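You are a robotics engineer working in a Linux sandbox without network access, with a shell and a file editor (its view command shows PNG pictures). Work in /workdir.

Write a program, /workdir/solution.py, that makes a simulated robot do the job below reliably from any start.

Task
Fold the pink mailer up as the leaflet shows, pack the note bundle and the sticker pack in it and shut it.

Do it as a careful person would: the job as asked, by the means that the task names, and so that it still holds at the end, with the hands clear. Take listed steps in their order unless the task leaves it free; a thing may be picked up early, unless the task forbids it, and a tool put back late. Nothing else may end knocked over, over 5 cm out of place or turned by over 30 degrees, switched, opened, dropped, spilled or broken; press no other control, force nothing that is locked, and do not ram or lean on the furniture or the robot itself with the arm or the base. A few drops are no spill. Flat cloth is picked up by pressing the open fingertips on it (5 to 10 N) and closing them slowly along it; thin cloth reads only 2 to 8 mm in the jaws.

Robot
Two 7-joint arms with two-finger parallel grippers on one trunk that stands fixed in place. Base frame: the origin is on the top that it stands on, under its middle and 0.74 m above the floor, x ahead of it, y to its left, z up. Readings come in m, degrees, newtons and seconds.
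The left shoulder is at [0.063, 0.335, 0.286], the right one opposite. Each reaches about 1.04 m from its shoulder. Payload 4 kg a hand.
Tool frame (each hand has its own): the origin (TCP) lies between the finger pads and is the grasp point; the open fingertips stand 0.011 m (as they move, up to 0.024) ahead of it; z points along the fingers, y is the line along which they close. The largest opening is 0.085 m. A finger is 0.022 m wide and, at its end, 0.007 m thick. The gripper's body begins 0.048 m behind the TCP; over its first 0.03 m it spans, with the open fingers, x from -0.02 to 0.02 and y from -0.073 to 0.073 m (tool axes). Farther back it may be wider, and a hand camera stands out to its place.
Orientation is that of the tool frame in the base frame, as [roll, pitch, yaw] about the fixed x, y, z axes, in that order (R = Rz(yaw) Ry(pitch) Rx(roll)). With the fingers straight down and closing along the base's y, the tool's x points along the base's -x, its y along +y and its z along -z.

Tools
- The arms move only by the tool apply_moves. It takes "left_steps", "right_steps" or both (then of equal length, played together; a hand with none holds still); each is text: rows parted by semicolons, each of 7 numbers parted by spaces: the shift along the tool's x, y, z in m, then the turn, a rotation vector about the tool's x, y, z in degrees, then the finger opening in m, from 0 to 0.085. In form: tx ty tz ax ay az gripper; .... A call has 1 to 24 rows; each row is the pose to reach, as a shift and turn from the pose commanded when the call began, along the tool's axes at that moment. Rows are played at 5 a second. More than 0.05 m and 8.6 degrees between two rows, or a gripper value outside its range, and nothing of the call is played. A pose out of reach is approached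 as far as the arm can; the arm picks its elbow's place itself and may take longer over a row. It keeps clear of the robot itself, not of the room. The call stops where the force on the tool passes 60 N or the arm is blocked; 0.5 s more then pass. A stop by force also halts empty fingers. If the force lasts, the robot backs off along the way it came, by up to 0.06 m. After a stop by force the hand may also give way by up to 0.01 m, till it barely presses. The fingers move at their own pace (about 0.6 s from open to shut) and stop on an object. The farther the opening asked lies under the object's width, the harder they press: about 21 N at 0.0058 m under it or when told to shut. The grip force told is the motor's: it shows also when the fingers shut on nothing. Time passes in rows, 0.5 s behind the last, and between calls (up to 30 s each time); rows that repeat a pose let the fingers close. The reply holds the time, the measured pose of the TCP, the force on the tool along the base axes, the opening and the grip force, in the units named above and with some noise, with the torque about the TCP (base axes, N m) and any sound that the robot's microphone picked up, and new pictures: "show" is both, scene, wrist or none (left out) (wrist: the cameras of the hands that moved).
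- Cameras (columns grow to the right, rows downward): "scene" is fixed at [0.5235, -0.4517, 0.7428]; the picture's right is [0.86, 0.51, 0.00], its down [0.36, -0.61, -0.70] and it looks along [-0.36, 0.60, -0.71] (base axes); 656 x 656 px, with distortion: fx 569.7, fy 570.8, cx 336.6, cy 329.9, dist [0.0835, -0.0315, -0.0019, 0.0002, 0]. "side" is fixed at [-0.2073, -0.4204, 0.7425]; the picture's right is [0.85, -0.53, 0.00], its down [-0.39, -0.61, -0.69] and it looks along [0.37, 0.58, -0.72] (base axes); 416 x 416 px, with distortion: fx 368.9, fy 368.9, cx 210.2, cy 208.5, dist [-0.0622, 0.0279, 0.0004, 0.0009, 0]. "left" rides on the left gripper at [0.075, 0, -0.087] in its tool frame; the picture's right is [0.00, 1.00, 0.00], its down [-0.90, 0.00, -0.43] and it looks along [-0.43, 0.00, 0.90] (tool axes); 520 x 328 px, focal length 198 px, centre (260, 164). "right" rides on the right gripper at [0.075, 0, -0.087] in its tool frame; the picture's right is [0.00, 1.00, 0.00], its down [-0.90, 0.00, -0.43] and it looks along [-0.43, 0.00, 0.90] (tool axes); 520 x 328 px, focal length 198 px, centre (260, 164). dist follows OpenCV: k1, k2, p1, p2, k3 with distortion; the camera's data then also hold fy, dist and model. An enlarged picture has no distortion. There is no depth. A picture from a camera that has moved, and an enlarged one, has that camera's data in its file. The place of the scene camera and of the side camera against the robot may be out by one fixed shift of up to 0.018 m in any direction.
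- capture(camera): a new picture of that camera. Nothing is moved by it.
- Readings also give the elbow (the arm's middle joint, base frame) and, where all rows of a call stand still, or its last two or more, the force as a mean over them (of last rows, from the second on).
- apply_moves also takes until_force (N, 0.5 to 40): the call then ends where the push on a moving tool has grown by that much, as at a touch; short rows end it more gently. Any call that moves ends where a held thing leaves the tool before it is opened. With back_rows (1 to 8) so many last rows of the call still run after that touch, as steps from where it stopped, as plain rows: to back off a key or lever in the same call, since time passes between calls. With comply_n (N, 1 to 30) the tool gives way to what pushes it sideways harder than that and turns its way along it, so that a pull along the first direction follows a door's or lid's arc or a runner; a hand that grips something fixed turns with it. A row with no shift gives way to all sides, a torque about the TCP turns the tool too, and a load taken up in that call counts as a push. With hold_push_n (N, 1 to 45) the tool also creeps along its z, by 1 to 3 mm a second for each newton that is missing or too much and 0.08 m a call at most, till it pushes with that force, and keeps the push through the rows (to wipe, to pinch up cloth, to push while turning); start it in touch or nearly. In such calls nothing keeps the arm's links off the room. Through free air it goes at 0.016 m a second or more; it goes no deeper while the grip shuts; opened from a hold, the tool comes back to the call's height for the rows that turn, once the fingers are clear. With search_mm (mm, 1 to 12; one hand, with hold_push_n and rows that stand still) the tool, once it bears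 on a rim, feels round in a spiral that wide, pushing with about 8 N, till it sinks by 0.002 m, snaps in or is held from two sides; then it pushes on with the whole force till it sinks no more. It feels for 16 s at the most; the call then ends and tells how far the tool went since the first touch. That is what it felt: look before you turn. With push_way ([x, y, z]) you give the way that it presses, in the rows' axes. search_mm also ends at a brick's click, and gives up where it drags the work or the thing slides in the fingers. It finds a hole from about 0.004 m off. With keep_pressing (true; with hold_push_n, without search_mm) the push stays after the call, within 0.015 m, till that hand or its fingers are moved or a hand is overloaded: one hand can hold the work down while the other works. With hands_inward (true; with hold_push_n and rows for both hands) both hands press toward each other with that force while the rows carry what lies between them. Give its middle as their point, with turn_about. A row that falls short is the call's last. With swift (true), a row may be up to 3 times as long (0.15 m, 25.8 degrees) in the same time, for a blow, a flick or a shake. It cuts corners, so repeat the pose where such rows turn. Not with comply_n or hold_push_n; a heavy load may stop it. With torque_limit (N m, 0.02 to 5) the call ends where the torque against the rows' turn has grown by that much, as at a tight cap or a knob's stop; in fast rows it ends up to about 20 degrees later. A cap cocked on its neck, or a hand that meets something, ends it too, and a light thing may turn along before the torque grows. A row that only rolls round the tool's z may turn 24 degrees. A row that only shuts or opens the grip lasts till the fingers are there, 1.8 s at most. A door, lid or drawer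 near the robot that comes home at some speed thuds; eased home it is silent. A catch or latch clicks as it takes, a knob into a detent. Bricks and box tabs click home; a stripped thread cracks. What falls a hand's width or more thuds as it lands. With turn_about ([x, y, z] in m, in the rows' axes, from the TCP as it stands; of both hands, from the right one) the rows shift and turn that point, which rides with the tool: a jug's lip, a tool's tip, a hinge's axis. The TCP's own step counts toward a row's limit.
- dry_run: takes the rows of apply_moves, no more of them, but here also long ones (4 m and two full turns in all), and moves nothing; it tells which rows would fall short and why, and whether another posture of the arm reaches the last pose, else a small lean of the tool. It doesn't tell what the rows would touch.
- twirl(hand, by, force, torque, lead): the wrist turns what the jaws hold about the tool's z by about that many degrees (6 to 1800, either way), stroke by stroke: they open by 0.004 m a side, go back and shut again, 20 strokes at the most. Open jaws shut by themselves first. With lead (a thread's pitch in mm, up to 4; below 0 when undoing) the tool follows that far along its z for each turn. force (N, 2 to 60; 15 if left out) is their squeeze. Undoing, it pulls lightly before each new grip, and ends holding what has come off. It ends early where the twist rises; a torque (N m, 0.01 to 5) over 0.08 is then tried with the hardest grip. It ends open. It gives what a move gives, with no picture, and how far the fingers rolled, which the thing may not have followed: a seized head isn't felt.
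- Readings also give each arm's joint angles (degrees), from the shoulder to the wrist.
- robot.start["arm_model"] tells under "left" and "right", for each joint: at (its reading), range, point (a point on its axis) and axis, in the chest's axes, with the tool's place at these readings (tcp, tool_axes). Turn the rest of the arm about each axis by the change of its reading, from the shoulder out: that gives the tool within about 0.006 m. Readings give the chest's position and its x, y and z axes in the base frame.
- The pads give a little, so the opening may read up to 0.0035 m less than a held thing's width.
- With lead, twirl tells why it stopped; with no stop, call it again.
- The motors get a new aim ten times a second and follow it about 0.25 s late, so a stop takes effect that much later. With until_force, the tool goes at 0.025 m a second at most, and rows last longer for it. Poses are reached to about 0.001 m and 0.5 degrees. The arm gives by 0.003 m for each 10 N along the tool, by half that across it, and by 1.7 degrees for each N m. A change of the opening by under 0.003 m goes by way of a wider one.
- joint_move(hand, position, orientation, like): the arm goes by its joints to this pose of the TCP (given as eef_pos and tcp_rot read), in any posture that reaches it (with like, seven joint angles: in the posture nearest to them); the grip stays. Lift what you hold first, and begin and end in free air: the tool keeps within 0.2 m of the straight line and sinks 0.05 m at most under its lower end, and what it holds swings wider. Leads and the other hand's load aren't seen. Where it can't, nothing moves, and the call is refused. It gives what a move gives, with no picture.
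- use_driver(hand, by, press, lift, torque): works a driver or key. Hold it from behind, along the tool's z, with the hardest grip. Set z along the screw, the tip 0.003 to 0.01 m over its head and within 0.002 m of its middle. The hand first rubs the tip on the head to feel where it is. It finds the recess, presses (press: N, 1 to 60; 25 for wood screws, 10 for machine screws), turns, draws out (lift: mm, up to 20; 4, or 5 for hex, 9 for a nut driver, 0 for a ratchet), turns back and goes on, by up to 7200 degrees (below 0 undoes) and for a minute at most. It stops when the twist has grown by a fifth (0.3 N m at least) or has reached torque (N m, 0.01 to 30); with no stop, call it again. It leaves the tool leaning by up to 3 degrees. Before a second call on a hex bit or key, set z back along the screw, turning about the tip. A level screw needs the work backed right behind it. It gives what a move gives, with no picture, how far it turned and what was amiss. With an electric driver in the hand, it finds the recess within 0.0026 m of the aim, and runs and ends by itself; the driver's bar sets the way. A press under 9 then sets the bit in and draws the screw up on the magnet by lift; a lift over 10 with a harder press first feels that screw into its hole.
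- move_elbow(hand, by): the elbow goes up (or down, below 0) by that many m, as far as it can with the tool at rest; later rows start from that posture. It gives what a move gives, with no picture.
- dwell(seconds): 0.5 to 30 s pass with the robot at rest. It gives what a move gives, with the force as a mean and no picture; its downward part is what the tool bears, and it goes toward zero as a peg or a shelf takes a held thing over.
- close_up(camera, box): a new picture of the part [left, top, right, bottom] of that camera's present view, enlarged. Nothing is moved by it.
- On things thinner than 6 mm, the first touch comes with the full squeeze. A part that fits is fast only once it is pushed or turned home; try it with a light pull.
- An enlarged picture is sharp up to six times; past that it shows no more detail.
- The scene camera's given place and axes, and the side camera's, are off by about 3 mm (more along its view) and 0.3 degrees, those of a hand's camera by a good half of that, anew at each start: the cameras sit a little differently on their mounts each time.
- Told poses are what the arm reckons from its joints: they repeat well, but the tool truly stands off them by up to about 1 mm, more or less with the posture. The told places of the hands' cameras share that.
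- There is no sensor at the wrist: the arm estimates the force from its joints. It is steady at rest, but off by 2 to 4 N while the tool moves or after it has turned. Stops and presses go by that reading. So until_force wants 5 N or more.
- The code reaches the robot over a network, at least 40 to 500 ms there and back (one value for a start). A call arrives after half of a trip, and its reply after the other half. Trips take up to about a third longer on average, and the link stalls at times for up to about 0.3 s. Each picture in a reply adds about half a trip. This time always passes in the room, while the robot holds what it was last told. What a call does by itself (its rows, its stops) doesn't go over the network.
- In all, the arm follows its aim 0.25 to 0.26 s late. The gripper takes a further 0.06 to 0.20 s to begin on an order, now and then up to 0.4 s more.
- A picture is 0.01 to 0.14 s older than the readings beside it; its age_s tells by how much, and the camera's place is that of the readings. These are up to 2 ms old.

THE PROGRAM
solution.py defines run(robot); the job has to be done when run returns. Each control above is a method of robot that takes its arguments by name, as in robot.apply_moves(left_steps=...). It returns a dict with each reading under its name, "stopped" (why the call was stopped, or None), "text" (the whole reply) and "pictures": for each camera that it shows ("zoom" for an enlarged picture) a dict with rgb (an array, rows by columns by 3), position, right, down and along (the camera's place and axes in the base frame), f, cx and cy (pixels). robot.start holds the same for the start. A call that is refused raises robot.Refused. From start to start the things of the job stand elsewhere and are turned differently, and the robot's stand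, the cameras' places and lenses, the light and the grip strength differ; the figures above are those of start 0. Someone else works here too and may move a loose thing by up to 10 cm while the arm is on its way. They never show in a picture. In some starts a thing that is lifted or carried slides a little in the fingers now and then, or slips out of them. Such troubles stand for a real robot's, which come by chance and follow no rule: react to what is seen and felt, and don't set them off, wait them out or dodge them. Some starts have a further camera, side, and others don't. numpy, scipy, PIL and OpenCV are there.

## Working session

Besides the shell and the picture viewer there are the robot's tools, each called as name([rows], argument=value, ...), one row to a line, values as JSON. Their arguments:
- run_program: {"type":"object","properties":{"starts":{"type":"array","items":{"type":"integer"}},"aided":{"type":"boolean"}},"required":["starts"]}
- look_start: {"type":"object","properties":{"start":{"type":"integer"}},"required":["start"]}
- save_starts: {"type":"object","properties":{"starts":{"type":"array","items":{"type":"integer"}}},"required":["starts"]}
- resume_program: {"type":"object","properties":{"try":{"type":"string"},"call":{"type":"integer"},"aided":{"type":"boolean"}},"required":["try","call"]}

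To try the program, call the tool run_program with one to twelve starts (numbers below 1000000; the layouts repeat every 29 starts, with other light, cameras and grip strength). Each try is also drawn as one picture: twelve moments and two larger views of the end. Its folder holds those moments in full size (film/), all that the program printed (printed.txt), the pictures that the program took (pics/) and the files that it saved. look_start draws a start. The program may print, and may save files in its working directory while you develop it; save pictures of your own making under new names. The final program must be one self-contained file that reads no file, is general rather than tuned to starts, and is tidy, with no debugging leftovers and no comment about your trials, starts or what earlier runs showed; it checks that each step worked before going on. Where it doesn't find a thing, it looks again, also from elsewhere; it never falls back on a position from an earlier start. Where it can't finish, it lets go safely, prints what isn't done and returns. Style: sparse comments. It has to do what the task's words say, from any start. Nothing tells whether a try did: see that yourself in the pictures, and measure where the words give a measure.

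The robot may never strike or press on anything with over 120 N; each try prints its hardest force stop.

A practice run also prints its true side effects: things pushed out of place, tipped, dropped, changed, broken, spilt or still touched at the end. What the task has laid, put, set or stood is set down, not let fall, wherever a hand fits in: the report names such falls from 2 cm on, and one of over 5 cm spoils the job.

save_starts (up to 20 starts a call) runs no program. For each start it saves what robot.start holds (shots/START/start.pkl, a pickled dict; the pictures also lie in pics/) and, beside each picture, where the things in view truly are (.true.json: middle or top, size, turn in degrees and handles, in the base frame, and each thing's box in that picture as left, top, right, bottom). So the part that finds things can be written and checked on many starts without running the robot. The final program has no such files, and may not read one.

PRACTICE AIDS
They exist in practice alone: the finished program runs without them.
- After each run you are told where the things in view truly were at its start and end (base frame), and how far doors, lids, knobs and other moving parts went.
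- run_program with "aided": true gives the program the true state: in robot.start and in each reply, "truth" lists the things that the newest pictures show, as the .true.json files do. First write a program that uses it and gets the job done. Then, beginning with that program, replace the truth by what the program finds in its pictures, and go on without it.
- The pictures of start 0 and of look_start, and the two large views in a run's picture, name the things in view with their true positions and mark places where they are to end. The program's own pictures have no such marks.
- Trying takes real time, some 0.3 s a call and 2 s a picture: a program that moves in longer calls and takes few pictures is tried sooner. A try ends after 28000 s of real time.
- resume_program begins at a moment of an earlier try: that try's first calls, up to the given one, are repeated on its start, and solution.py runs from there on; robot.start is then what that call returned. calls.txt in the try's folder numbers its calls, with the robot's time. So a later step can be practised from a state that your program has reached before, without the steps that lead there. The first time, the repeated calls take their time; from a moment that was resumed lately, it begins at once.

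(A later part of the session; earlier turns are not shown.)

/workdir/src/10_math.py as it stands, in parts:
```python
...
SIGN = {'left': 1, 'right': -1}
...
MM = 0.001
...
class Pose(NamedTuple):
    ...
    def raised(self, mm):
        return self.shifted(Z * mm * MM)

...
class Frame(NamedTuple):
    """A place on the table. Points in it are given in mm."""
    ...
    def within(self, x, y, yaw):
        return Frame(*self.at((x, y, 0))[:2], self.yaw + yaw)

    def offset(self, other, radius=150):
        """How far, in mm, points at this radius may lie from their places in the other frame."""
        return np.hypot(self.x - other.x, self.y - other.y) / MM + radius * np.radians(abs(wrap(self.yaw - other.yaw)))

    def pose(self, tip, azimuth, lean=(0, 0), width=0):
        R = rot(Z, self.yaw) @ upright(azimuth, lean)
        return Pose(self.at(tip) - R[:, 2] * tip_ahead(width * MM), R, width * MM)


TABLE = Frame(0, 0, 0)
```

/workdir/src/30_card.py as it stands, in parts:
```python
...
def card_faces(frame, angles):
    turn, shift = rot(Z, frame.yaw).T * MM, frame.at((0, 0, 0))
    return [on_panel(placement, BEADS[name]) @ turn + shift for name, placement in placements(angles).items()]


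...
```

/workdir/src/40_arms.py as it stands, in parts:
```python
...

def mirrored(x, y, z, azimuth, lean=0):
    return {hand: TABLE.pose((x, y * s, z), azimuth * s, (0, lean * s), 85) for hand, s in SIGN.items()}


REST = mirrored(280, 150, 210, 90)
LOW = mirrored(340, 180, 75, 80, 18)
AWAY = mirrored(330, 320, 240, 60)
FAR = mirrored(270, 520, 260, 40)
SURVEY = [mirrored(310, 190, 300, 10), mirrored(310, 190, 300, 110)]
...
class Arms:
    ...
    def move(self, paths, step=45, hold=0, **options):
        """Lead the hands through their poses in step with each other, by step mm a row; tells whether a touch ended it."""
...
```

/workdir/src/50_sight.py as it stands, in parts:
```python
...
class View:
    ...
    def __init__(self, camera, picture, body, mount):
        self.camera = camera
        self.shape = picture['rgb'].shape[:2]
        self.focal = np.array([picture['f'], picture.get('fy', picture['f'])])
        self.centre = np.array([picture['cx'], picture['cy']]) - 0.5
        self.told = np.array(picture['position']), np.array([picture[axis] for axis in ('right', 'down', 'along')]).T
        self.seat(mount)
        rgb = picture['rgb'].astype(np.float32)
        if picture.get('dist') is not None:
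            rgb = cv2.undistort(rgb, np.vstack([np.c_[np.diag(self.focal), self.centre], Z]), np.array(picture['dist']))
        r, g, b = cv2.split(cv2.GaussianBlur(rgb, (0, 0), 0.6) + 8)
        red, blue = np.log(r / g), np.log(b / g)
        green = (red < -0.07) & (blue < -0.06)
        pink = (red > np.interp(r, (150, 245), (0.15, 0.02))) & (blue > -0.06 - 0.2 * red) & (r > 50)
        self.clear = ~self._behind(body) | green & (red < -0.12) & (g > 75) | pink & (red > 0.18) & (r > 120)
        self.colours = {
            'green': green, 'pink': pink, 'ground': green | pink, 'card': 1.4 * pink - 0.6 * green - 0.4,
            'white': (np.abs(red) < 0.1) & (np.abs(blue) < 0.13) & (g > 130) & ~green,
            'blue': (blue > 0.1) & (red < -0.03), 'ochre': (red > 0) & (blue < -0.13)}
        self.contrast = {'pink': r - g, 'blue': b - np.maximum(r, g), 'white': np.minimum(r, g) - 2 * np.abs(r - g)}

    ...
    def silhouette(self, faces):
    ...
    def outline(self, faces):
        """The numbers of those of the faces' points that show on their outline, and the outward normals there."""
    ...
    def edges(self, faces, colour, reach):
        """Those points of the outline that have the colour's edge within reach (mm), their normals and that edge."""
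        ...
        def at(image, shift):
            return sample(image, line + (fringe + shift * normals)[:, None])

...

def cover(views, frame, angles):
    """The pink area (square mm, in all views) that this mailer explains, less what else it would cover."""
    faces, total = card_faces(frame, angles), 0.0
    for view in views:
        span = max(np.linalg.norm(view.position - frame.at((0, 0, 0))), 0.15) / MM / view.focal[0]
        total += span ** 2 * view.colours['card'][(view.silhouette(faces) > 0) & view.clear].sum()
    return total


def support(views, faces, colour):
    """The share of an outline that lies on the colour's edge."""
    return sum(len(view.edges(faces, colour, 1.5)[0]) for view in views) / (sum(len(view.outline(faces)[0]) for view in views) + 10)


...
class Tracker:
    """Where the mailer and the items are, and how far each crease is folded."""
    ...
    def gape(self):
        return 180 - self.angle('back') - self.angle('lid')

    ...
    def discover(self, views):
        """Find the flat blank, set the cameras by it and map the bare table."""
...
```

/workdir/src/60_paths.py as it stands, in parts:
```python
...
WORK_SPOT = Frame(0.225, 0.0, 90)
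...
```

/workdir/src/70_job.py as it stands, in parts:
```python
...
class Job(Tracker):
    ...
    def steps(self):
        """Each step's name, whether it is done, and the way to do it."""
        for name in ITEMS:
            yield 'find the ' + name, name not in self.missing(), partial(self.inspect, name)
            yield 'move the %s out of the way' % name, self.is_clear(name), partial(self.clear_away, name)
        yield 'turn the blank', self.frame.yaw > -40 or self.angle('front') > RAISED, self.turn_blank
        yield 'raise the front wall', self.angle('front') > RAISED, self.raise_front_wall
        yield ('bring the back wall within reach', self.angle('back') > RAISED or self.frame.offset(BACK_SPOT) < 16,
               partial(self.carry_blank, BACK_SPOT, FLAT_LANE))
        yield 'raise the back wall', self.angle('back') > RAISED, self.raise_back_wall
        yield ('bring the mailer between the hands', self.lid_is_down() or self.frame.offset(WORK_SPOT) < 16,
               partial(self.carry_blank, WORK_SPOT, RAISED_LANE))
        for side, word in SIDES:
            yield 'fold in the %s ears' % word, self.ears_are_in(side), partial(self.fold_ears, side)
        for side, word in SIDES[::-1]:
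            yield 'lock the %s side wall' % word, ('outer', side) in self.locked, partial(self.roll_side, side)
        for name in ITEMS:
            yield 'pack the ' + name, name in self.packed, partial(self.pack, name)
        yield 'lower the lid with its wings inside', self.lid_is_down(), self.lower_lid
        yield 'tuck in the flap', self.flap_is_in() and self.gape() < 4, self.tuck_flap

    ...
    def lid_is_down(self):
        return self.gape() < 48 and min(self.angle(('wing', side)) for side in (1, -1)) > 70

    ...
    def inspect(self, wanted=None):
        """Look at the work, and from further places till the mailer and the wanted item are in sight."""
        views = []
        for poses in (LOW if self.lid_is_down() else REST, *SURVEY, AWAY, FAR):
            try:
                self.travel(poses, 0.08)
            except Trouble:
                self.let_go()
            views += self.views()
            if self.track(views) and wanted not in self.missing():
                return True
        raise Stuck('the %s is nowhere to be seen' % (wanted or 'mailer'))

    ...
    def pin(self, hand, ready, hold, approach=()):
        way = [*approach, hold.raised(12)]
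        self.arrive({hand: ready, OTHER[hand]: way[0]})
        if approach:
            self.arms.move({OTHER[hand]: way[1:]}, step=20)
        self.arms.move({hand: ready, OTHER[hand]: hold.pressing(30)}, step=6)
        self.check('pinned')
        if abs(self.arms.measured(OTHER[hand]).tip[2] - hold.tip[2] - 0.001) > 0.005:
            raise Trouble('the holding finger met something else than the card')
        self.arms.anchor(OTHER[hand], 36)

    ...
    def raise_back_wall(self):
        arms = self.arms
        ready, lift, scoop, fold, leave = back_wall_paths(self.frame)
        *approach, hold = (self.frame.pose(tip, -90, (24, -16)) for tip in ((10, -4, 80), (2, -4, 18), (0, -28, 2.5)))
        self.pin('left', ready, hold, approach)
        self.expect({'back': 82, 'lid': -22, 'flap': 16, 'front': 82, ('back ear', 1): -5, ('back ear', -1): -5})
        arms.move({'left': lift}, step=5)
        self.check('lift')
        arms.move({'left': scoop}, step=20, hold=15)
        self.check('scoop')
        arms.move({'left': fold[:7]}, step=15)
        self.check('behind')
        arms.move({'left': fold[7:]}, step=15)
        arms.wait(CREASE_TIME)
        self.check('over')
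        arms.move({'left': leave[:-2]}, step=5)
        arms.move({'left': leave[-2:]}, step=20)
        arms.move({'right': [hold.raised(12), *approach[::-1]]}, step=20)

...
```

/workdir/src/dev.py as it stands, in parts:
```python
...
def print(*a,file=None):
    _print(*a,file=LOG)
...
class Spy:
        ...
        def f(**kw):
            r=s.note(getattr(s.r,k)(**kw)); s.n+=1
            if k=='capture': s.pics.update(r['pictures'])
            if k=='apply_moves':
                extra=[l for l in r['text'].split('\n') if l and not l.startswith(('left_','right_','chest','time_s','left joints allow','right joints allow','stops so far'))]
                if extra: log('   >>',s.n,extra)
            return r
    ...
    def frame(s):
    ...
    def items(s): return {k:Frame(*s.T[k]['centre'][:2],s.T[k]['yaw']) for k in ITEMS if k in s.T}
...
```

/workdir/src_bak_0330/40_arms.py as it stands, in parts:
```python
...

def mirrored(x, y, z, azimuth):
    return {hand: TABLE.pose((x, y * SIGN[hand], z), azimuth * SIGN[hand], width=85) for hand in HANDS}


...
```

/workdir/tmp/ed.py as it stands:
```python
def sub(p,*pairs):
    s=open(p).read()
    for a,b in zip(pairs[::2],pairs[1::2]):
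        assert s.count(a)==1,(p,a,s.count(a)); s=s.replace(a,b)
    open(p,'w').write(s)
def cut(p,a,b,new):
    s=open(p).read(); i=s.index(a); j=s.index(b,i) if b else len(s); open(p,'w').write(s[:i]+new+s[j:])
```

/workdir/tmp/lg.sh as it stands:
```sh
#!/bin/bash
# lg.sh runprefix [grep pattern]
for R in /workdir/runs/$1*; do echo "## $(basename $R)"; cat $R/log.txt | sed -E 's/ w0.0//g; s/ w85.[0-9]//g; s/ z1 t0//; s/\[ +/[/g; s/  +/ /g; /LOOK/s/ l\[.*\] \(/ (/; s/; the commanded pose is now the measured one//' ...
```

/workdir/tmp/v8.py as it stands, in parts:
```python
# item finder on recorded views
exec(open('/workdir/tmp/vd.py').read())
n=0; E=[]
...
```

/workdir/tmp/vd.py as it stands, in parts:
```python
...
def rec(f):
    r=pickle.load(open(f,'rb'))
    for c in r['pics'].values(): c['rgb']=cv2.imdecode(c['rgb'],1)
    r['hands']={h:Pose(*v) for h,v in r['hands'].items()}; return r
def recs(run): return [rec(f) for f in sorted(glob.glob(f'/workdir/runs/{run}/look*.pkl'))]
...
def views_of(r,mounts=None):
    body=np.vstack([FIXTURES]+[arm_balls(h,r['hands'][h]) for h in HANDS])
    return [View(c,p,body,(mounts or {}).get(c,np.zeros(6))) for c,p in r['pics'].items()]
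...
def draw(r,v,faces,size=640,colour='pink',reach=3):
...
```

run_program(starts=[66,67,68,71], aided=true)

```text
start 66: the program ran to its end; ended at 642 s after 279 calls; force stops 0; side effects: none; picture: runs/058_start66/film.png
truly, at the start (base frame, m): pink mailer middle [0.133, -0.003, 0.001], turned -99.0 degrees; note bundle middle [0.285, 0.257, 0.009], turned -114.0 degrees; pink mailer inside top [0.137, -0.003, 0.002], turned -99.0 degrees; sticker pack middle [0.201, -0.226, 0.009], turned 29.0 degrees; leaflet middle [0.507, 0.084, 0.133], turned -84.0 degrees; pink mailer left lid wing middle [0.316, 0.069, 0.001], turned to 0.0 degrees (shut 90.0, open 0.0); pink mailer left back ear middle [0.231, 0.091, 0.001], turned to 0.0 degrees (shut 90.0, open 0.0); pink mailer tuck flap middle [0.378, -0.041, 0.001], turned to -0.0 degrees (shut 90.0, open 0.0); pink mailer right lid wing middle [0.285, -0.127, 0.001], turned to 0.0 degrees (shut 90.0, open 0.0); pink mailer left inner wall middle [0.16, 0.171, 0.001], turned to 0.0 degrees (shut 90.0, open 0.0); pink mailer lid middle [0.299, -0.029, 0.001], turned to -0.0 degrees (shut 90.0, open 0.0); pink mailer left wall top middle [0.155, 0.141, 0.001], turned to 0.0 degrees (shut 90.0, open 0.0); pink mailer left outer wall middle [0.151, 0.111, 0.001], turned to -0.0 degrees (shut 90.0, open 0.0); pink mailer back wall middle [0.216, -0.016, 0.001], turned to -0.0 degrees (shut 90.0, open 0.0); pink mailer right back ear middle [0.198, -0.122, 0.001], turned to 0.0 degrees (shut 90.0, open 0.0)
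truly, at the end (base frame, m): pink mailer middle [0.224, -0.002, 0.001], turned 89.0 degrees; note bundle middle [0.218, -0.034, 0.011], turned 1.0 degrees; pink mailer inside top [0.22, -0.002, 0.002], turned 89.0 degrees; sticker pack middle [0.242, -0.28, 0.009], turned 30.0 degrees; pink mailer right lid wing middle [0.149, 0.099, 0.11], turned to 0.1 degrees (shut 90.0, open 0.0); pink mailer left lid wing middle [0.144, -0.099, 0.11], turned to 0.1 degrees (shut 90.0, open 0.0); pink mailer right wall top middle [0.226, 0.082, 0.058], turned to 86.5 degrees (shut 90.0, open 0.0); pink mailer left wall top middle [0.221, -0.086, 0.058], turned to 94.9 degrees (shut 90.0, open 0.0); pink mailer left front ear middle [0.254, -0.086, 0.029], turned to 89.5 degrees (shut 90.0, open 0.0); pink mailer right front ear middle [0.258, 0.081, 0.029], turned to 89.5 degrees (shut 90.0, open 0.0); pink mailer right outer wall middle [0.226, 0.084, 0.03], turned to 89.5 degrees (shut 90.0, open 0.0); pink mailer left outer wall middle [0.221, -0.088, 0.03], turned to 89.6 degrees (shut 90.0, open 0.0); pink mailer right inner wall middle [0.226, 0.079, 0.03], turned to 92.8 degrees (shut 90.0, open 0.0); pink mailer left inner wall middle [0.221, -0.083, 0.03], turned to 84.4 degrees (shut 90.0, open 0.0); pink mailer tuck flap middle [0.123, 0.001, 0.184], turned to 17.1 degrees (shut 90.0, open 0.0); pink mailer right back ear middle [0.195, 0.082, 0.027], turned to 89.5 degrees (shut 90.0, open 0.0)
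truly, parts that move: pink mailer left lid wing turns from 90 (shut) to 0 (open) degrees: 0 at the start, 0 to 0.2 on the way, 0.1 at the end; pink mailer left back ear turns from 90 (shut) to 0 (open) degrees: 0 at the start, -23.5 to 155.1 on the way, 89.5 at the end; pink mailer tuck flap turns from 90 (shut) to 0 (open) degrees: -0 at the start, -0 to 45.8 on the way, 17.1 at the end; pink mailer right lid wing turns from 90 (shut) to 0 (open) degrees: 0 at the start, 0 to 0.2 on the way, 0.1 at the end; pink mailer left inner wall turns from 90 (shut) to 0 (open) degrees: 0 at the start, 0 to 134.9 on the way, 84.4 at the end; pink mailer lid turns from 90 (shut) to 0 (open) degrees: -0 at the start, -48.8 to 10.3 on the way, -24.7 at the end; pink mailer left wall top turns from 90 (shut) to 0 (open) degrees: 0 at the start, 0 to 95.9 on the way, 94.9 at the end; pink mailer left outer wall turns from 90 (shut) to 0 (open) degrees: -0 at the start, -0 to 90.6 on the way, 89.6 at the end

start 67: the program ran to its end; ended at 616 s after 285 calls; force stops 4, the hardest at 81 N; side effects: none; picture: runs/058_start67/film.png
truly, at the start (base frame, m): pink mailer middle [0.158, 0.135, 0.001], turned 51.0 degrees; note bundle middle [0.036, -0.139, 0.009], turned -117.0 degrees; pink mailer inside top [0.154, 0.138, 0.002], turned 51.0 degrees; sticker pack middle [0.167, 0.364, 0.009], turned -114.0 degrees; pink mailer front wall middle [0.223, 0.083, 0.001], turned to 0.0 degrees (shut 90.0, open 0.0); pink mailer right front ear middle [0.29, 0.168, 0.001], turned to -0.0 degrees (shut 90.0, open 0.0); pink mailer left front ear middle [0.155, -0.001, 0.001], turned to -0.0 degrees (shut 90.0, open 0.0); pink mailer right outer wall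 middle [0.229, 0.225, 0.001], turned to -0.0 degrees (shut 90.0, open 0.0); pink mailer right wall top middle [0.248, 0.249, 0.001], turned to 0.0 degrees (shut 90.0, open 0.0); pink mailer right inner wall middle [0.267, 0.272, 0.001], turned to 0.0 degrees (shut 90.0, open 0.0); pink mailer left outer wall middle [0.086, 0.046, 0.001], turned to -0.0 degrees (shut 90.0, open 0.0); pink mailer left wall top middle [0.067, 0.022, 0.001], turned to 0.0 degrees (shut 90.0, open 0.0); pink mailer left inner wall middle [0.048, -0.002, 0.001], turned to 0.0 degrees (shut 90.0, open 0.0); pink mailer back wall middle [0.091, 0.188, 0.001], turned to -0.0 degrees (shut 90.0, open 0.0); pink mailer right back ear middle [0.16, 0.271, 0.001], turned to 0.0 degrees (shut 90.0, open 0.0); pink mailer left back ear middle [0.025, 0.102, 0.001], turned to 0.0 degrees (shut 90.0, open 0.0)
truly, at the end (base frame, m): pink mailer middle [0.123, -0.008, 0.001], turned 73.0 degrees; note bundle middle [0.136, 0.027, 0.011], turned -16.0 degrees; pink mailer inside top [0.12, -0.006, 0.002], turned 73.0 degrees; sticker pack middle [0.116, -0.039, 0.011], turned 165.0 degrees; pink mailer tuck flap middle [0.2, -0.031, 0.056], turned to 11.0 degrees (shut 90.0, open 0.0); pink mailer right wall top middle [0.148, 0.072, 0.058], turned to 90.0 degrees (shut 90.0, open 0.0); pink mailer right front ear middle [0.181, 0.062, 0.03], turned to 89.5 degrees (shut 90.0, open 0.0); pink mailer right lid wing middle [0.149, 0.066, 0.038], turned to 88.3 degrees (shut 90.0, open 0.0); pink mailer right outer wall middle [0.149, 0.075, 0.03], turned to 89.5 degrees (shut 90.0, open 0.0); pink mailer right inner wall middle [0.148, 0.07, 0.03], turned to 89.8 degrees (shut 90.0, open 0.0); pink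 mailer left front ear middle [0.131, -0.098, 0.03], turned to 89.5 degrees (shut 90.0, open 0.0); pink mailer front wall middle [0.18, -0.025, 0.029], turned to 84.3 degrees (shut 90.0, open 0.0); pink mailer left wall top middle [0.099, -0.088, 0.058], turned to 87.3 degrees (shut 90.0, open 0.0); pink mailer right back ear middle [0.119, 0.081, 0.027], turned to 89.5 degrees (shut 90.0, open 0.0); pink mailer left lid wing middle [0.103, -0.083, 0.038], turned to 88.3 degrees (shut 90.0, open 0.0); pink mailer lid middle [0.124, -0.008, 0.059], turned to 87.5 degrees (shut 90.0, open 0.0)
truly, parts that move: pink mailer front wall turns from 90 (shut) to 0 (open) degrees: 0 at the start, 0 to 144.8 on the way, 84.3 at the end; pink mailer right front ear turns from 90 (shut) to 0 (open) degrees: -0 at the start, -14.4 to 156.3 on the way, 89.5 at the end; pink mailer left front ear turns from 90 (shut) to 0 (open) degrees: -0 at the start, -14.4 to 159 on the way, 89.5 at the end; pink mailer right outer wall turns from 90 (shut) to 0 (open) degrees: -0 at the start, -0.2 to 90.5 on the way, 89.5 at the end; pink mailer right wall top turns from 90 (shut) to 0 (open) degrees: 0 at the start, -0.7 to 91.7 on the way, 90 at the end; pink mailer right inner wall turns from 90 (shut) to 0 (open) degrees: 0 at the start, 0 to 130.3 on the way, 89.8 at the end; pink mailer left outer wall turns from 90 (shut) to 0 (open) degrees: -0 at the start, -0 to 90.6 on the way, 89.5 at the end; pink mailer left wall top turns from 90 (shut) to 0 (open) degrees: 0 at the start, 0 to 88.8 on the way, 87.3 at the end

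start 68: the program ran to its end; ended at 823 s after 389 calls; force stops 1, the hardest at 62 N; side effects: none; picture: runs/058_start68/film.png
truly, at the start (base frame, m): pink mailer middle [0.265, -0.001, 0.001], turned 84.0 degrees; note bundle middle [0.295, -0.275, 0.009], turned -23.0 degrees; pink mailer inside top [0.261, 0.0, 0.002], turned 84.0 degrees; sticker pack middle [0.179, 0.212, 0.009], turned 109.0 degrees; pink mailer right front ear middle [0.359, 0.098, 0.001], turned to -0.0 degrees (shut 90.0, open 0.0); pink mailer right inner wall middle [0.284, 0.174, 0.001], turned to 0.0 degrees (shut 90.0, open 0.0); pink mailer right wall top middle [0.281, 0.144, 0.001], turned to 0.0 degrees (shut 90.0, open 0.0); pink mailer right outer wall middle [0.277, 0.113, 0.001], turned to -0.0 degrees (shut 90.0, open 0.0); pink mailer front wall middle [0.348, -0.01, 0.001], turned to 0.0 degrees (shut 90.0, open 0.0); pink mailer left front ear middle [0.335, -0.117, 0.001], turned to -0.0 degrees (shut 90.0, open 0.0); pink mailer right back ear middle [0.194, 0.116, 0.001], turned to 0.0 degrees (shut 90.0, open 0.0); pink mailer left inner wall middle [0.245, -0.175, 0.001], turned to 0.0 degrees (shut 90.0, open 0.0); pink mailer left wall top middle [0.249, -0.145, 0.001], turned to 0.0 degrees (shut 90.0, open 0.0); pink mailer left outer wall middle [0.252, -0.114, 0.001], turned to -0.0 degrees (shut 90.0, open 0.0); pink mailer back wall middle [0.181, 0.009, 0.001], turned to -0.0 degrees (shut 90.0, open 0.0); pink mailer right lid wing middle [0.107, 0.116, 0.001], turned to 0.0 degrees (shut 90.0, open 0.0)
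truly, at the end (base frame, m): pink mailer middle [0.217, -0.004, 0.001], turned 89.0 degrees; note bundle middle [0.229, 0.03, 0.011], turned 0.0 degrees; pink mailer inside top [0.213, -0.004, 0.002], turned 89.0 degrees; pink mailer left wall top middle [0.216, -0.088, 0.058], turned to 86.6 degrees (shut 90.0, open 0.0); pink mailer right wall top middle [0.218, 0.08, 0.058], turned to 90.0 degrees (shut 90.0, open 0.0); pink mailer left lid wing middle [0.219, -0.082, 0.038], turned to 88.2 degrees (shut 90.0, open 0.0); pink mailer left front ear middle [0.247, -0.088, 0.027], turned to 89.5 degrees (shut 90.0, open 0.0); pink mailer right lid wing middle [0.22, 0.074, 0.038], turned to 88.5 degrees (shut 90.0, open 0.0); pink mailer right front ear middle [0.249, 0.079, 0.027], turned to 89.5 degrees (shut 90.0, open 0.0); pink mailer left outer wall middle [0.216, -0.09, 0.03], turned to 89.6 degrees (shut 90.0, open 0.0); pink mailer left inner wall middle [0.217, -0.085, 0.03], turned to 93.3 degrees (shut 90.0, open 0.0); pink mailer right outer wall middle [0.218, 0.082, 0.03], turned to 89.5 degrees (shut 90.0, open 0.0); pink mailer left back ear middle [0.186, -0.087, 0.027], turned to 89.5 degrees (shut 90.0, open 0.0); pink mailer right back ear middle [0.187, 0.08, 0.027], turned to 89.5 degrees (shut 90.0, open 0.0); pink mailer lid middle [0.217, -0.004, 0.059], turned to 87.4 degrees (shut 90.0, open 0.0); pink mailer tuck flap middle [0.293, -0.005, 0.046], turned to 35.2 degrees (shut 90.0, open 0.0)
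truly, parts that move: pink mailer right front ear turns from 90 (shut) to 0 (open) degrees: -0 at the start, -24.6 to 152.4 on the way, 89.5 at the end; pink mailer right inner wall turns from 90 (shut) to 0 (open) degrees: 0 at the start, 0 to 129.7 on the way, 89.7 at the end; pink mailer right wall top turns from 90 (shut) to 0 (open) degrees: 0 at the start, -0.2 to 91.7 on the way, 90 at the end; pink mailer right outer wall turns from 90 (shut) to 0 (open) degrees: -0 at the start, -0.2 to 90.5 on the way, 89.5 at the end; pink mailer front wall turns from 90 (shut) to 0 (open) degrees: 0 at the start, 0 to 147.8 on the way, 91.4 at the end; pink mailer left front ear turns from 90 (shut) to 0 (open) degrees: -0 at the start, -24.6 to 152.3 on the way, 89.5 at the end; pink mailer right back ear turns from 90 (shut) to 0 (open) degrees: 0 at the start, -27.5 to 157.6 on the way, 89.5 at the end; pink mailer left inner wall turns from 90 (shut) to 0 (open) degrees: 0 at the start, 0 to 135.3 on the way, 93.3 at the end

start 71: the program ran to its end; ended at 576 s after 280 calls; force stops 0; side effects: none; picture: runs/058_start71/film.png
truly, at the start (base frame, m): pink mailer middle [0.131, -0.135, 0.001], turned -101.0 degrees; note bundle middle [0.171, 0.278, 0.009], turned -125.0 degrees; pink mailer inside top [0.134, -0.136, 0.002], turned -101.0 degrees; sticker pack middle [0.217, -0.363, 0.009], turned 57.0 degrees; leaflet middle [0.515, -0.098, 0.133], turned -90.0 degrees; pink mailer left lid wing middle [0.316, -0.071, 0.001], turned to 0.0 degrees (shut 90.0, open 0.0); pink mailer left back ear middle [0.233, -0.045, 0.001], turned to 0.0 degrees (shut 90.0, open 0.0); pink mailer tuck flap middle [0.374, -0.183, 0.001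], turned to -0.0 degrees (shut 90.0, open 0.0); pink mailer lid middle [0.295, -0.168, 0.001], turned to -0.0 degrees (shut 90.0, open 0.0); pink mailer back wall middle [0.213, -0.151, 0.001], turned to -0.0 degrees (shut 90.0, open 0.0); pink mailer left wall top middle [0.159, 0.007, 0.001], turned to 0.0 degrees (shut 90.0, open 0.0); pink mailer left inner wall middle [0.165, 0.037, 0.001], turned to 0.0 degrees (shut 90.0, open 0.0); pink mailer left outer wall middle [0.153, -0.023, 0.001], turned to -0.0 degrees (shut 90.0, open 0.0); pink mailer right lid wing middle [0.278, -0.265, 0.001], turned to 0.0 degrees (shut 90.0, open 0.0); pink mailer right back ear middle [0.191, -0.257, 0.001], turned to 0.0 degrees (shut 90.0, open 0.0); pink mailer left front ear middle [0.07, -0.013, 0.001], turned to -0.0 degrees (shut 90.0, open 0.0)
truly, at the end (base frame, m): pink mailer middle [0.213, -0.005, 0.001], turned 95.0 degrees; note bundle middle [0.207, -0.044, 0.011], turned -175.0 degrees; pink mailer inside top [0.209, -0.005, 0.002], turned 95.0 degrees; sticker pack middle [0.226, 0.027, 0.011], turned 3.0 degrees; pink mailer left front ear middle [0.253, -0.086, 0.03], turned to 89.5 degrees (shut 90.0, open 0.0); pink mailer right front ear middle [0.239, 0.081, 0.03], turned to 89.5 degrees (shut 90.0, open 0.0); pink mailer left wall top middle [0.22, -0.089, 0.058], turned to 89.4 degrees (shut 90.0, open 0.0); pink mailer left outer wall middle [0.22, -0.091, 0.03], turned to 89.5 degrees (shut 90.0, open 0.0); pink mailer left lid wing middle [0.221, -0.083, 0.036], turned to 88.7 degrees (shut 90.0, open 0.0); pink mailer left inner wall middle [0.219, -0.086, 0.03], turned to 90.0 degrees (shut 90.0, open 0.0); pink mailer right wall top middle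 [0.205, 0.078, 0.058], turned to 88.5 degrees (shut 90.0, open 0.0); pink mailer right outer wall middle [0.205, 0.081, 0.03], turned to 89.6 degrees (shut 90.0, open 0.0); pink mailer right lid wing middle [0.208, 0.073, 0.036], turned to 87.7 degrees (shut 90.0, open 0.0); pink mailer right inner wall middle [0.206, 0.076, 0.03], turned to 91.9 degrees (shut 90.0, open 0.0); pink mailer left back ear middle [0.189, -0.091, 0.027], turned to 89.5 degrees (shut 90.0, open 0.0); leaflet middle [0.515, -0.098, 0.133], turned -90.0 degrees
truly, parts that move: pink mailer left lid wing turns from 90 (shut) to 0 (open) degrees: 0 at the start, 0 to 93 on the way, 88.7 at the end; pink mailer left back ear turns from 90 (shut) to 0 (open) degrees: 0 at the start, -27.5 to 154.2 on the way, 89.5 at the end; pink mailer tuck flap turns from 90 (shut) to 0 (open) degrees: -0 at the start, -0 to 113 on the way, 89.7 at the end; pink mailer lid turns from 90 (shut) to 0 (open) degrees: -0 at the start, -51.3 to 89.6 on the way, 89.6 at the end; pink mailer back wall turns from 90 (shut) to 0 (open) degrees: -0 at the start, -0.5 to 148.8 on the way, 90.5 at the end; pink mailer left wall top turns from 90 (shut) to 0 (open) degrees: 0 at the start, 0 to 90.9 on the way, 89.4 at the end; pink mailer left inner wall turns from 90 (shut) to 0 (open) degrees: 0 at the start, 0 to 133.7 on the way, 90 at the end; pink mailer left outer wall turns from 90 (shut) to 0 (open) degrees: -0 at the start, -0 to 90.6 on the way, 89.5 at the end
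```

```bash
cd /workdir; W=170 tmp/lg.sh 058 'While|Stuck|DONE|Trace|Error|==|UNSEEN|LOST'
```

```text
## 058_start66
== find the flat mailer t0
== move the note bundle out of the way t10
20 SEE (133 -3 -99) [0.4 -1. 0. ] 0.96 nLOST s[-2 -1 -1]
== find the note bundle t49
== move the sticker pack out of the way t57
== turn the blank t89
== raise the front wall t125
== bring the back wall within reach t190
== raise the back wall t209
== bring the mailer between the hands t270
== fold in the left ears t299
== fold in the right ears t335
== lock the right side wall t373
== lock the left side wall t439
== pack the note bundle t496
== pack the sticker pack t537
While trying to pack the sticker pack: the mailer has moved.
== pack the sticker pack t555
While trying to pack the sticker pack: the mailer has moved.
== pack the sticker pack t577
While trying to pack the sticker pack: the mailer has moved.
== pack the sticker pack t597
While trying to pack the sticker pack: the mailer has moved.
== pack the sticker pack t620
While trying to pack the sticker pack: the mailer has moved.
Stuck could not pack the sticker pack
## 058_start67
== find the flat mailer t0
== move the sticker pack out of the way t10
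== raise the front wall t43
== bring the back wall within reach t102
== raise the back wall t123
== bring the mailer between the hands t185
== fold in the left ears t214
== fold in the right ears t250
== lock the right side wall t286
== lock the left side wall t347
== pack the note bundle t402
== pack the sticker pack t438
== lower the lid with its wings inside t467
== bring the mailer between the hands t508
While trying to bring the mailer between the hands: the mailer has moved.
== bring the mailer between the hands t526
While trying to bring the mailer between the hands: a move was stopped: stopped in row 3 (left hand): the force on the tool passed its limit at 67 N (the readings are fro
== bring the mailer between the hands t549
While trying to bring the mailer between the hands: a move was stopped: stopped in row 3 (left hand): the force on the tool passed its limit at 81 N (the readings are fro
== bring the mailer between the hands t571
While trying to bring the mailer between the hands: a move was stopped: stopped in row 3 (left hand): the force on the tool passed its limit at 80 N (the readings are fro
== bring the mailer between the hands t592
While trying to bring the mailer between the hands: a move was stopped: stopped in row 3 (left hand): the force on the tool passed its limit at 79 N (the readings are fro
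Stuck could not bring the mailer between the hands
## 058_start68
== find the flat mailer t0
== move the sticker pack out of the way t10
== raise the front wall t46
== bring the back wall within reach t97
== raise the back wall t120
== bring the mailer between the hands t181
== fold in the left ears t211
== fold in the right ears t248
== lock the right side wall t284
== bring the mailer between the hands t359
== lock the right side wall t382
== lock the left side wall t422
== pack the note bundle t484
== pack the sticker pack t515
== lower the lid with its wings inside t545
== bring the mailer between the hands t588
While trying to bring the mailer between the hands: the mailer has moved.
== bring the mailer between the hands t607
While trying to bring the mailer between the hands: a move was stopped: stopped in row 3 (left hand): the force on the tool passed its limit at 62 N (the readings are fro
== bring the mailer between the hands t630
== bring the mailer between the hands t663
== bring the mailer between the hands t697
== lower the lid with its wings inside t729
While trying to lower the lid with its wings inside: the fingers missed a wing.
== lower the lid with its wings inside t748
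While trying to lower the lid with its wings inside: the fingers missed a wing.
== lower the lid with its wings inside t766
While trying to lower the lid with its wings inside: the fingers missed a wing.
== lower the lid with its wings inside t784
While trying to lower the lid with its wings inside: the fingers missed a wing.
== lower the lid with its wings inside t802
While trying to lower the lid with its wings inside: the fingers missed a wing.
Stuck could not lower the lid with its wings inside
## 058_start71
== find the flat mailer t0
== move the note bundle out of the way t9
== turn the blank t40
== raise the front wall t80
== bring the back wall within reach t138
== raise the back wall t154
While trying to raise the back wall: the holding finger met something else than the card.
== raise the back wall t170
== bring the mailer between the hands t227
== fold in the left ears t253
== fold in the right ears t285
== lock the right side wall t321
== lock the left side wall t380
== pack the note bundle t442
== pack the sticker pack t472
225 UNSEEN (223 -2 89) [-0.8 -1.9 0.3] 0.35 
== lower the lid with its wings inside t502
== tuck in the flap t539
DONE
```

```bash
cd /workdir && W=200 tmp/lg.sh 058_start66 'SEE|==' | sed -n '/pack the sticker/,$p' | head -4; for s in 67 68; do W=220 tmp/lg.sh 058_start$s 'SEE|==' | sed -n '/lower the lid/,$p' | head -7; done; W=220 tmp/lg.sh 058_start71 'SEE|==|pinned' | sed -n '/raise the back/,+3p;/pack the st/,$p'; W=250 tmp/lg.sh 058_start68 | sed -n '/lock the right/,/lock the left/p' | grep -v '>>'
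```

```text
== pack the sticker pack t537
235 SEE (224 -2 89) [37.9 -265.6 4.8] 0.54 nin s[-1 0 0]
240 SEE (224 -2 88) [-0.3 0.8 0.5] 0.90 
== pack the sticker pack t555
== lower the lid with its wings inside t467
209 SEE (223 0 90) [0.3 -1.3 -0.1] 0.93 
225 SEE (209 -3 91) [0. -0.8 0.4] 0.85 *w+=49(88) *lid=72(71) *flap=14(14) *w-=0(88) 
== bring the mailer between the hands t508
229 SEE (137 -12 76) [-0.1 -0.9 -0. ] 0.78 w+=50(88) w-=-0(88) 
234 SEE (130 -11 75) [1.2 -0.9 -0.4] 0.83 front=95(86) w+=48(88) w-=-0(88) 
== bring the mailer between the hands t526
== lower the lid with its wings inside t545
250 SEE (222 2 88) [-0.3 1.3 0. ] 0.92 
266 SEE (200 0 90) [-0.5 2.7 0.1] 0.84 *w+=0(88) *lid=78(71) *flap=11(14) *w-=39(88) 
== bring the mailer between the hands t588
270 SEE (123 -8 76) [-0.9 3.2 0.5] 0.74 w+=0(88) w-=36(88) 
275 SEE (117 -7 76) [-0.1 3.2 0.1] 0.80 front=96(88) w+=-0(88) w-=37(88) 
== bring the mailer between the hands t607
== raise the back wall t154
73 SEE (196 70 -15) [0.2 -0.5 0.1] 0.96 
78 pinned t162 l[-2 290 13] F[-1 -1 1] r[1 -26 12] F[3 0 46] (196 70 -14.9) front=90
81 SEE (192 67 -15) [-0.4 -0.9 0.2] 0.95 
== raise the back wall t170
85 SEE (192 67 -15) [0.6 -0.7 0.2] 0.96 
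90 pinned t177 l[-1 289 13] F[-2 -1 3] r[0 -28 5] F[3 -3 29] (192 67 -15.0) front=81
102 SEE (191 65 -15) [-1.1 -0.9 0.2] 0.95 *flap=14(16) *lid=-23(-26) 
== pack the sticker pack t472
225 UNSEEN (223 -2 89) [-0.8 -1.9 0.3] 0.35 
236 SEE (223 -2 89) [-1. -2. -0.1] 0.82 nin sin
== lower the lid with its wings inside t502
240 SEE (223 -2 89) [-0.9 -1.8 -0. ] 0.73 
256 SEE (212 -4 95) [-2.7 1. 0.1] 0.80 *flap=10(8) *lid=74(70) 
== tuck in the flap t539
260 SEE (212 -5 95) [-1. 0.2 0.4] 0.84 
264 pinned t546 l[89 2 58] F[2 2 25] r[-11 -126 77] F[0 1 -2] (212 -5 94.6) back=91 front=86 w-=88 lid=72 w+=92 flap=13
269 SEE (212 -6 95) [-1. -0.5 0.3] 0.84 *flap=62(63) *lid=52(51) w+=82(91) 
277 SEE (213 -5 95) [-2.1 0.8 -0.2] 0.87 *flap=81(90) *lid=96(90) w+=79(88) 
== lock the right side wall t284
122 SEE (225 3 90) [-0.4 1.8 -0.1] 0.79 
126 pinned t291 l[118 -20 71] F[-2 2 0] r[-48 -1 3] F[-6 3 28] (225 3 90.2) back=76 front=80 fe-=69 fe+=69
130 squared t305 l[87 5 75] F[-2 1 -1] r[-48 0 3] F[-5 2 35] (226 3 90.2) back=82 front=84 fe-=69
132 lift t312 l[187 2 48] F[10 3 15] r[-48 -1 3] F[-7 1 36] (225 2 90.8) back=81 front=84 fe-=69 i+=60
133 SEE (225 2 91) [-0.5 1.9 -0.1] 0.81 
139 roll t329 l[81 32 24] F[-5 1 2] w16.0 r[-48 -1 3] F[-7 3 36] (225 2 90.7) back=82 front=84 fe-=69 i+=128 r+=40
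140 earhold t333 l[79 32 24] F[-3 1 1] w16.0 r[-86 17 47] F[0 -1 7] (224 4 89.5) back=92 fe-=69 i+=130 r+=36
143 latch t338 l[83 29 15] F[2 2 28] w8.0 r[-84 17 47] F[-1 -2 0] (223 1 89.7) back=91 be-=98 fe-=69 i+=104 r+=74
145 latch t342 l[84 29 15] F[-1 4 27] w6.4 r[-83 16 47] F[1 0 3] (221 1 90.5) back=91 be-=99 fe-=69 i+=106 r+=75
147 latch t347 l[83 28 15] F[1 1 27] w7.7 r[-86 15 47] F[-1 -1 1] (221 3 89.8) back=91 fe-=69 i+=105 r+=74
149 latch t351 l[84 28 16] F[0 1 28] w6.4 r[-81 14 46] F[-1 0 -2] (220 -2 89.5) back=91 be-=99 fe-=69 i+=106 r+=74
152 SEE (239 34 103) [0.5 2.1 -0.2] 0.91 *r+=26(39) back=81(91) 
== bring the mailer between the hands t359
156 SEE (239 34 103) [1.7 1.3 -0.1] 0.90 r+=25(39) 
160 grip t371 l[-29 -56 26] F[-1 2 0] w1.9 r[-365 -14 241] F[0 -1 0] (237 34 102.5) back=80 front=90 fe-=69 i+=74 o+=51 r+=39
161 carried t373 l[-29 -56 26] F[-2 3 0] w1.9 r[-319 -107 241] F[0 -1 0] (225 -1 89.7) back=80 front=90 fe-=69 i+=74 o+=51 r+=39
164 SEE (225 -1 90) [-0.2 2.5 0. ] 0.96 i+=83(74) r+=25(39) 
== lock the right side wall t382
168 SEE (225 -1 90) [-1. 1.9 0. ] 0.94 i+=85(74) r+=26(39) 
172 pinned t390 l[152 36 67] F[-3 2 0] r[-48 0 3] F[-4 1 28] (225 -1 89.7) back=80 front=89 fe-=69 i+=74 o+=51 r+=39
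176 roll t400 l[81 33 24] F[-5 2 -1] w16.0 r[-48 0 3] F[-5 1 36] (225 -0 89.8) back=80 front=88 fe-=69 i+=116 r+=53
177 earhold t404 l[79 33 24] F[0 2 0] w15.7 r[-85 18 48] F[-1 -1 7] (225 2 89.3) back=92 fe-=69 i+=113 r+=54
179 latch t408 l[84 31 15] F[2 1 29] w6.7 r[-84 17 47] F[-1 0 7] (224 -0 89.3) back=91 fe-=69 i+=107 r+=73
181 latch t412 l[84 32 16] F[-1 0 26] w6.4 r[-83 16 46] F[-1 0 5] (223 -1 89.5) back=91 be-=97 fe-=69 i+=106 r+=74
183 latch t416 l[83 30 14] F[0 3 25] w7.7 r[-85 16 46] F[0 -1 5] (223 1 89.3) back=91 fe-=69
186 SEE (222 0 89) [1.2 1.9 -0. ] 0.97 *r+=54(90) 
== lock the left side wall t422
```

```bash
cd /workdir/tmp && cat > v2.py <<'E'
# v2.py run:call[lrs] ...  overlays of the true model
exec(open('/workdir/tmp/vd.py').read())
o=[]
for a in sys.argv[1:]:
    run,c,cams=re.match(r'(.*):(\d+)([lrs]+)',a).groups(); r=rec(f'/workdir/runs/{run}/look{int(c):03d}.pkl'); V=views_of(r,r['mounts'])
    for k in cams: o.append(draw(r,V['lrs'.index(k)],card_faces(Frame(*r.get('tframe',r['frame'])),r.get('tangles',r['angles'])),size=500,reach=5))
while len(o)%3: o.append(o[0]*0)
cv2.imwrite('m.png',np.vstack([np.hstack(o[i:i+3]) for i in range(0,len(o),3)]))
E
python v2.py 058_start66:235lrs 058_start71:225lrs 058_start67:225lrs
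```

```text
(no output)
```

View /workdir/tmp/m.png

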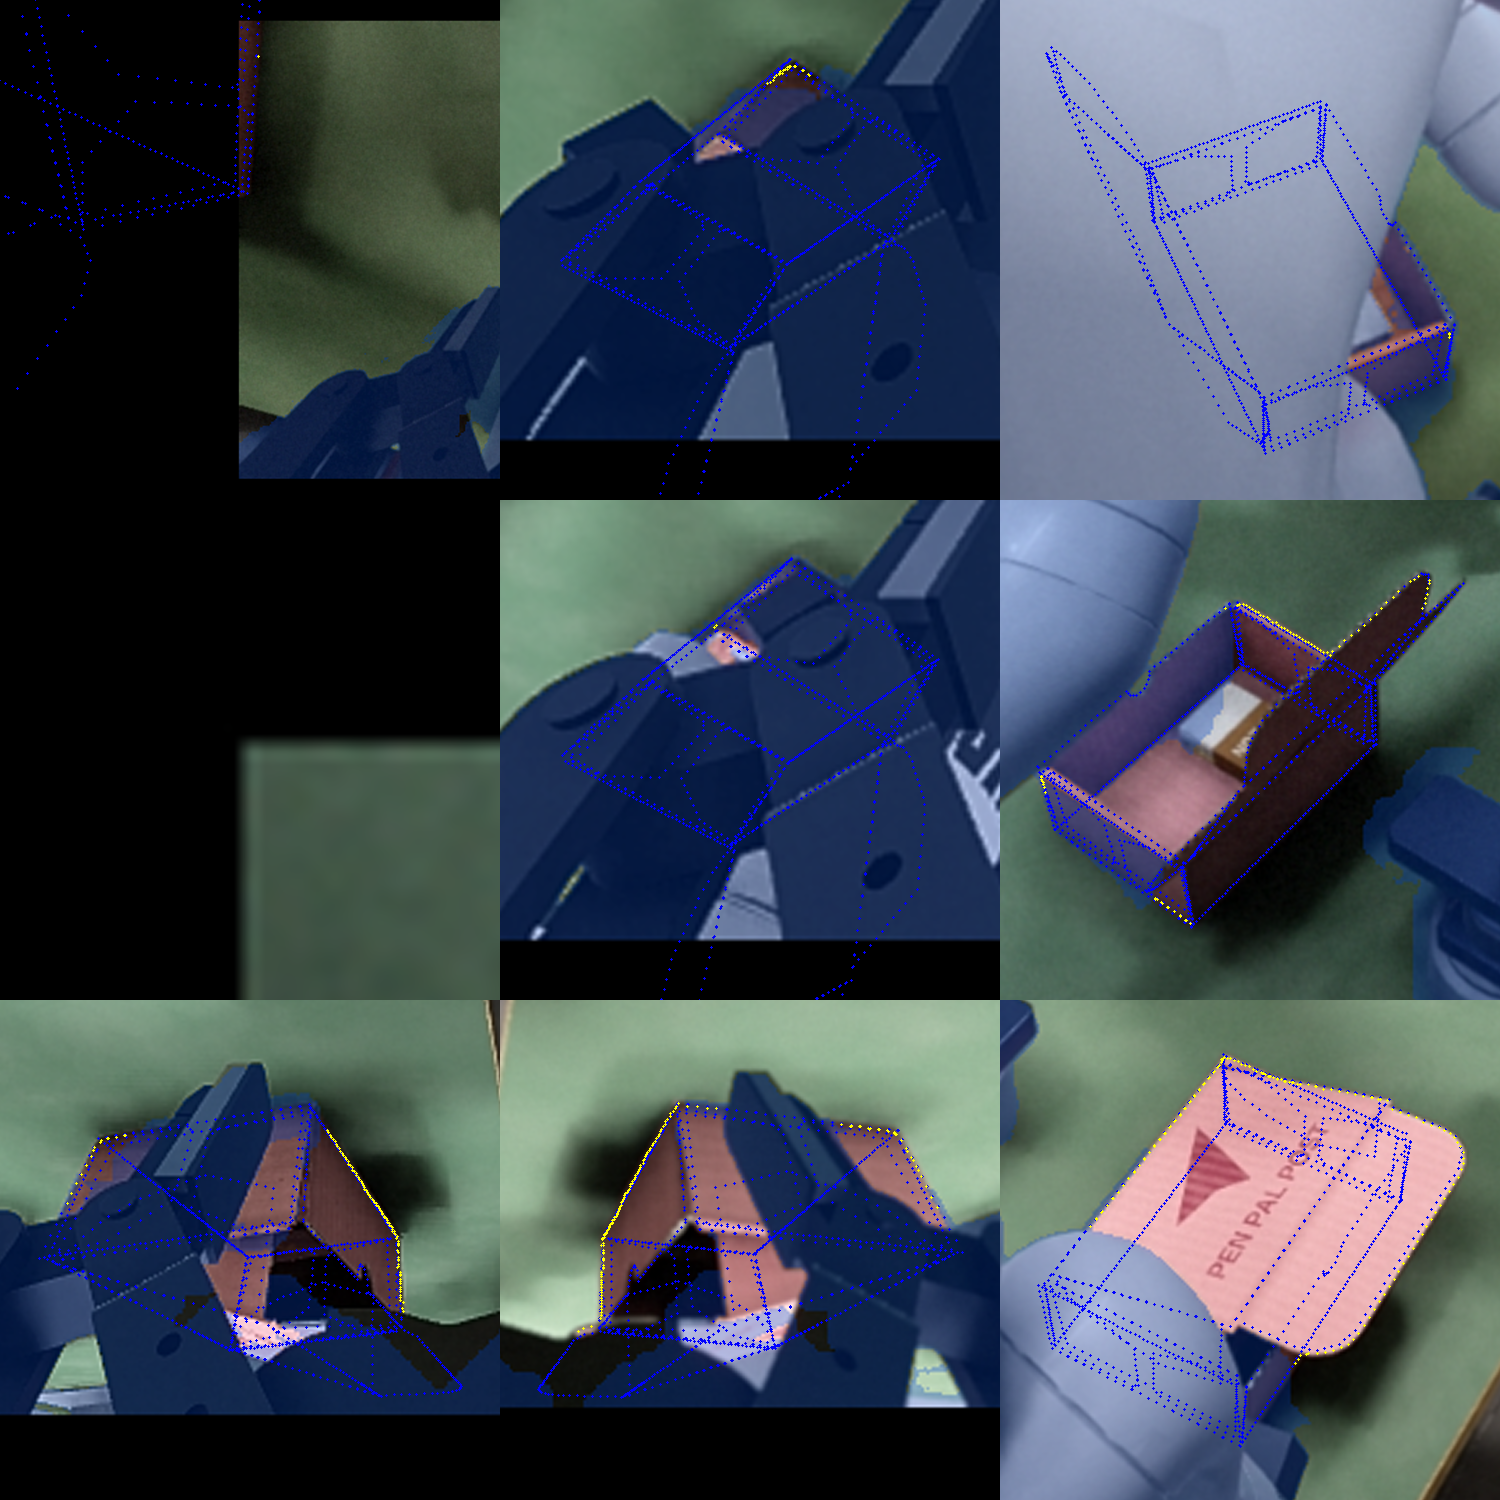

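```bash
cd /workdir && python - <<'E'
import sys; sys.path.insert(0,'tmp')
from ed import *
S='src/50_sight.py'
cut(S,'def cover(','def support','''def cover(views, frame, angles, colour='card'):
    """The area (square mm, summed over the views) of a colour within this mailer's outline."""
    faces, total = card_faces(frame, angles), 0.0
    for view in views:
        span = max(np.linalg.norm(view.position - frame.at((0, 0, 0))), 0.15) / MM / view.focal[0]
        total += span ** 2 * view.colours[colour][(view.silhouette(faces) > 0) & view.clear].sum()
    return total


''')
sub(S,"& (r > 50)\n","& (r > g + 4 + 8 * (r < 80))\n","'card': 1.4 * pink - 0.6 * green - 0.4,","'card': np.select([pink, g < 36, green], [1, 0, -1], -0.4),\n            'table': green & (g > 50),")
sub('src/40_arms.py',
"""def mirrored(x, y, z, azimuth, lean=0):
    return {hand: TABLE.pose((x, y * s, z), azimuth * s, (0, lean * s), 85) for hand, s in SIGN.items()}""",
"""def mirrored(x, y, z, azimuth):
    return {hand: TABLE.pose((x, y * s, z), azimuth * s, width=85) for hand, s in SIGN.items()}""",
"LOW = mirrored(340, 180, 75, 80, 18)\n","")
sub('src/70_job.py',"(LOW if self.lid_is_down() else REST, *SURVEY","(REST, *SURVEY","self.lid_is_down() or self.frame.offset(WORK_SPOT) < 16","self.gape() < 70 or self.frame.offset(WORK_SPOT) < 16",
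"way = [*approach, hold.raised(12)]","way = approach or [hold.raised(12)]",
"((10, -4, 80), (2, -4, 18), (0, -28, 2.5))","((10, -4, 80), (2, -4, 18), (1, -9, 5.5), (0, -28, 5), (0, -28, 2.5))",
"arms.move({'right': [hold.raised(12), *approach[::-1]]}, step=20)","arms.move({'right': [hold.raised(12), *approach[1::-1]]}, step=20)")
E
cat > tmp/v9.py <<'E'
# at the true pose: support, edge count, pink area, table area; same with the mailer shifted by 25 mm
exec(open('/workdir/tmp/vd.py').read())
O=[]
for run in sys.argv[1:]:
    R=recs(run); K=Tracker(); K.discover(views_of(R[0])+views_of(R[1]))
    for r in R[2:36]:
        V=views_of(r,K.mounts); f=Frame(*r['tframe']); a=r['tangles']; F=card_faces(f,a)
        O.append((run[-2:]+r['tag'][0]+str(r['call']),support(V,F,'pink'),sum(len(v.edges(F,'pink',1.5)[0]) for v in V),cover(V,f,a,'pink'),cover(V,f,a,'table'),min(cover(V,f.within(x,y,0),a,'table') for x,y in((25,0),(-25,0),(0,25),(0,-25)))))
for kind in (True,False):
  L=[o for o in O if (o[0][2]=='i')==kind]
  for k,s in ((1,1),(2,1),(3,1),(4,-1),(5,1)):
    print(kind,k,' '.join('%s:%.4g'%(o[0],round(o[k],2)) for o in sorted(L,key=lambda o:s*o[k])[:6]),'med %.4g'%np.median([o[k] for o in L]))
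E
cd tmp; (python v9.py 058_start{66,67,68,71} > o1.txt & python v9.py 056_start57 056_start32 050_start51 050_start30 >o2.txt; wait); cat o1.txt o2.txt
```

```text
True 1 68i152:0.79 68i101:0.81 67i20:0.81 68i246:0.81 68i231:0.82 68i266:0.82 med 0.9035
True 2 68i266:310 66i111:388 67i20:401 67i225:406 67i246:413 67i258:438 med 664.5
True 3 68i266:2.413e+04 67i225:4.159e+04 67i234:5.135e+04 71i277:5.191e+04 67i246:5.223e+04 67i270:5.283e+04 med 1.698e+05
True 4 68i152:4574 68i38:1924 68i84:1733 68i164:1295 68i101:1230 68i266:1136 med 97.76
True 5 67i246:3466 71i221:3798 68i246:3806 71i206:3887 68i287:3910 68i231:3938 med 7820
False 1 71c225:0.54 66c235:0.57 68c105:0.62 66c253:0.62 66c219:0.63 71c210:0.63 med 0.8637
False 2 66c235:50 66c253:55 66c244:62 66c219:117 71c225:119 71c210:165 med 350
False 3 66c235:4401 66c253:4945 66c244:5032 66c219:8512 71c225:1.674e+04 71c210:2.838e+04 med 1.124e+05
False 4 68c88:1727 68c250:1530 68c9:1504 68c42:1226 68c133:1125 71c119:956.3 med 113.3
False 5 66c235:0 66c244:0 66c253:0 66c116:306.8 66c219:827.7 67c78:869.2 med 4444
True 1 51i279:0.61 57i50:0.76 32i278:0.79 51i74:0.81 57i20:0.83 51i300:0.84 med 0.9309
True 2 57i71:452 57i50:482 51i74:518 51i279:522 57i101:529 57i20:541 med 750
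True 3 57i244:6.218e+04 51i300:6.758e+04 30i261:7.03e+04 32i278:7.342e+04 51i279:8.129e+04 57i223:8.505e+04 med 1.633e+05
True 4 51i279:1112 51i53:151.5 51i40:130.2 30i261:114.1 30i219:98.46 30i38:93.77 med 21.86
True 5 57i71:2312 51i74:3639 30i204:3682 30i219:3689 30i189:3764 32i207:4262 med 9798
False 1 30a120:0.57 57a88:0.63 32r196:0.7 57a76:0.71 32a226:0.74 30a137:0.76 med 0.8965
False 2 57a176:118 57a9:203 57a192:206 57a88:225 57r161:235 30r177:271 med 406.5
False 3 57a176:1.007e+04 57a192:1.895e+04 57a227:2.847e+04 30a244:3.689e+04 51a283:3.704e+04 51a261:4.309e+04 med 1.054e+05
False 4 51a91:452.1 30a103:375.8 57a207:351.7 32r165:284.7 51a79:255.2 51a10:245.5 med 60.84
False 5 30a91:688.5 57a176:1274 57a105:1476 57a192:1652 32a226:1947 57a76:1974 med 5102
```

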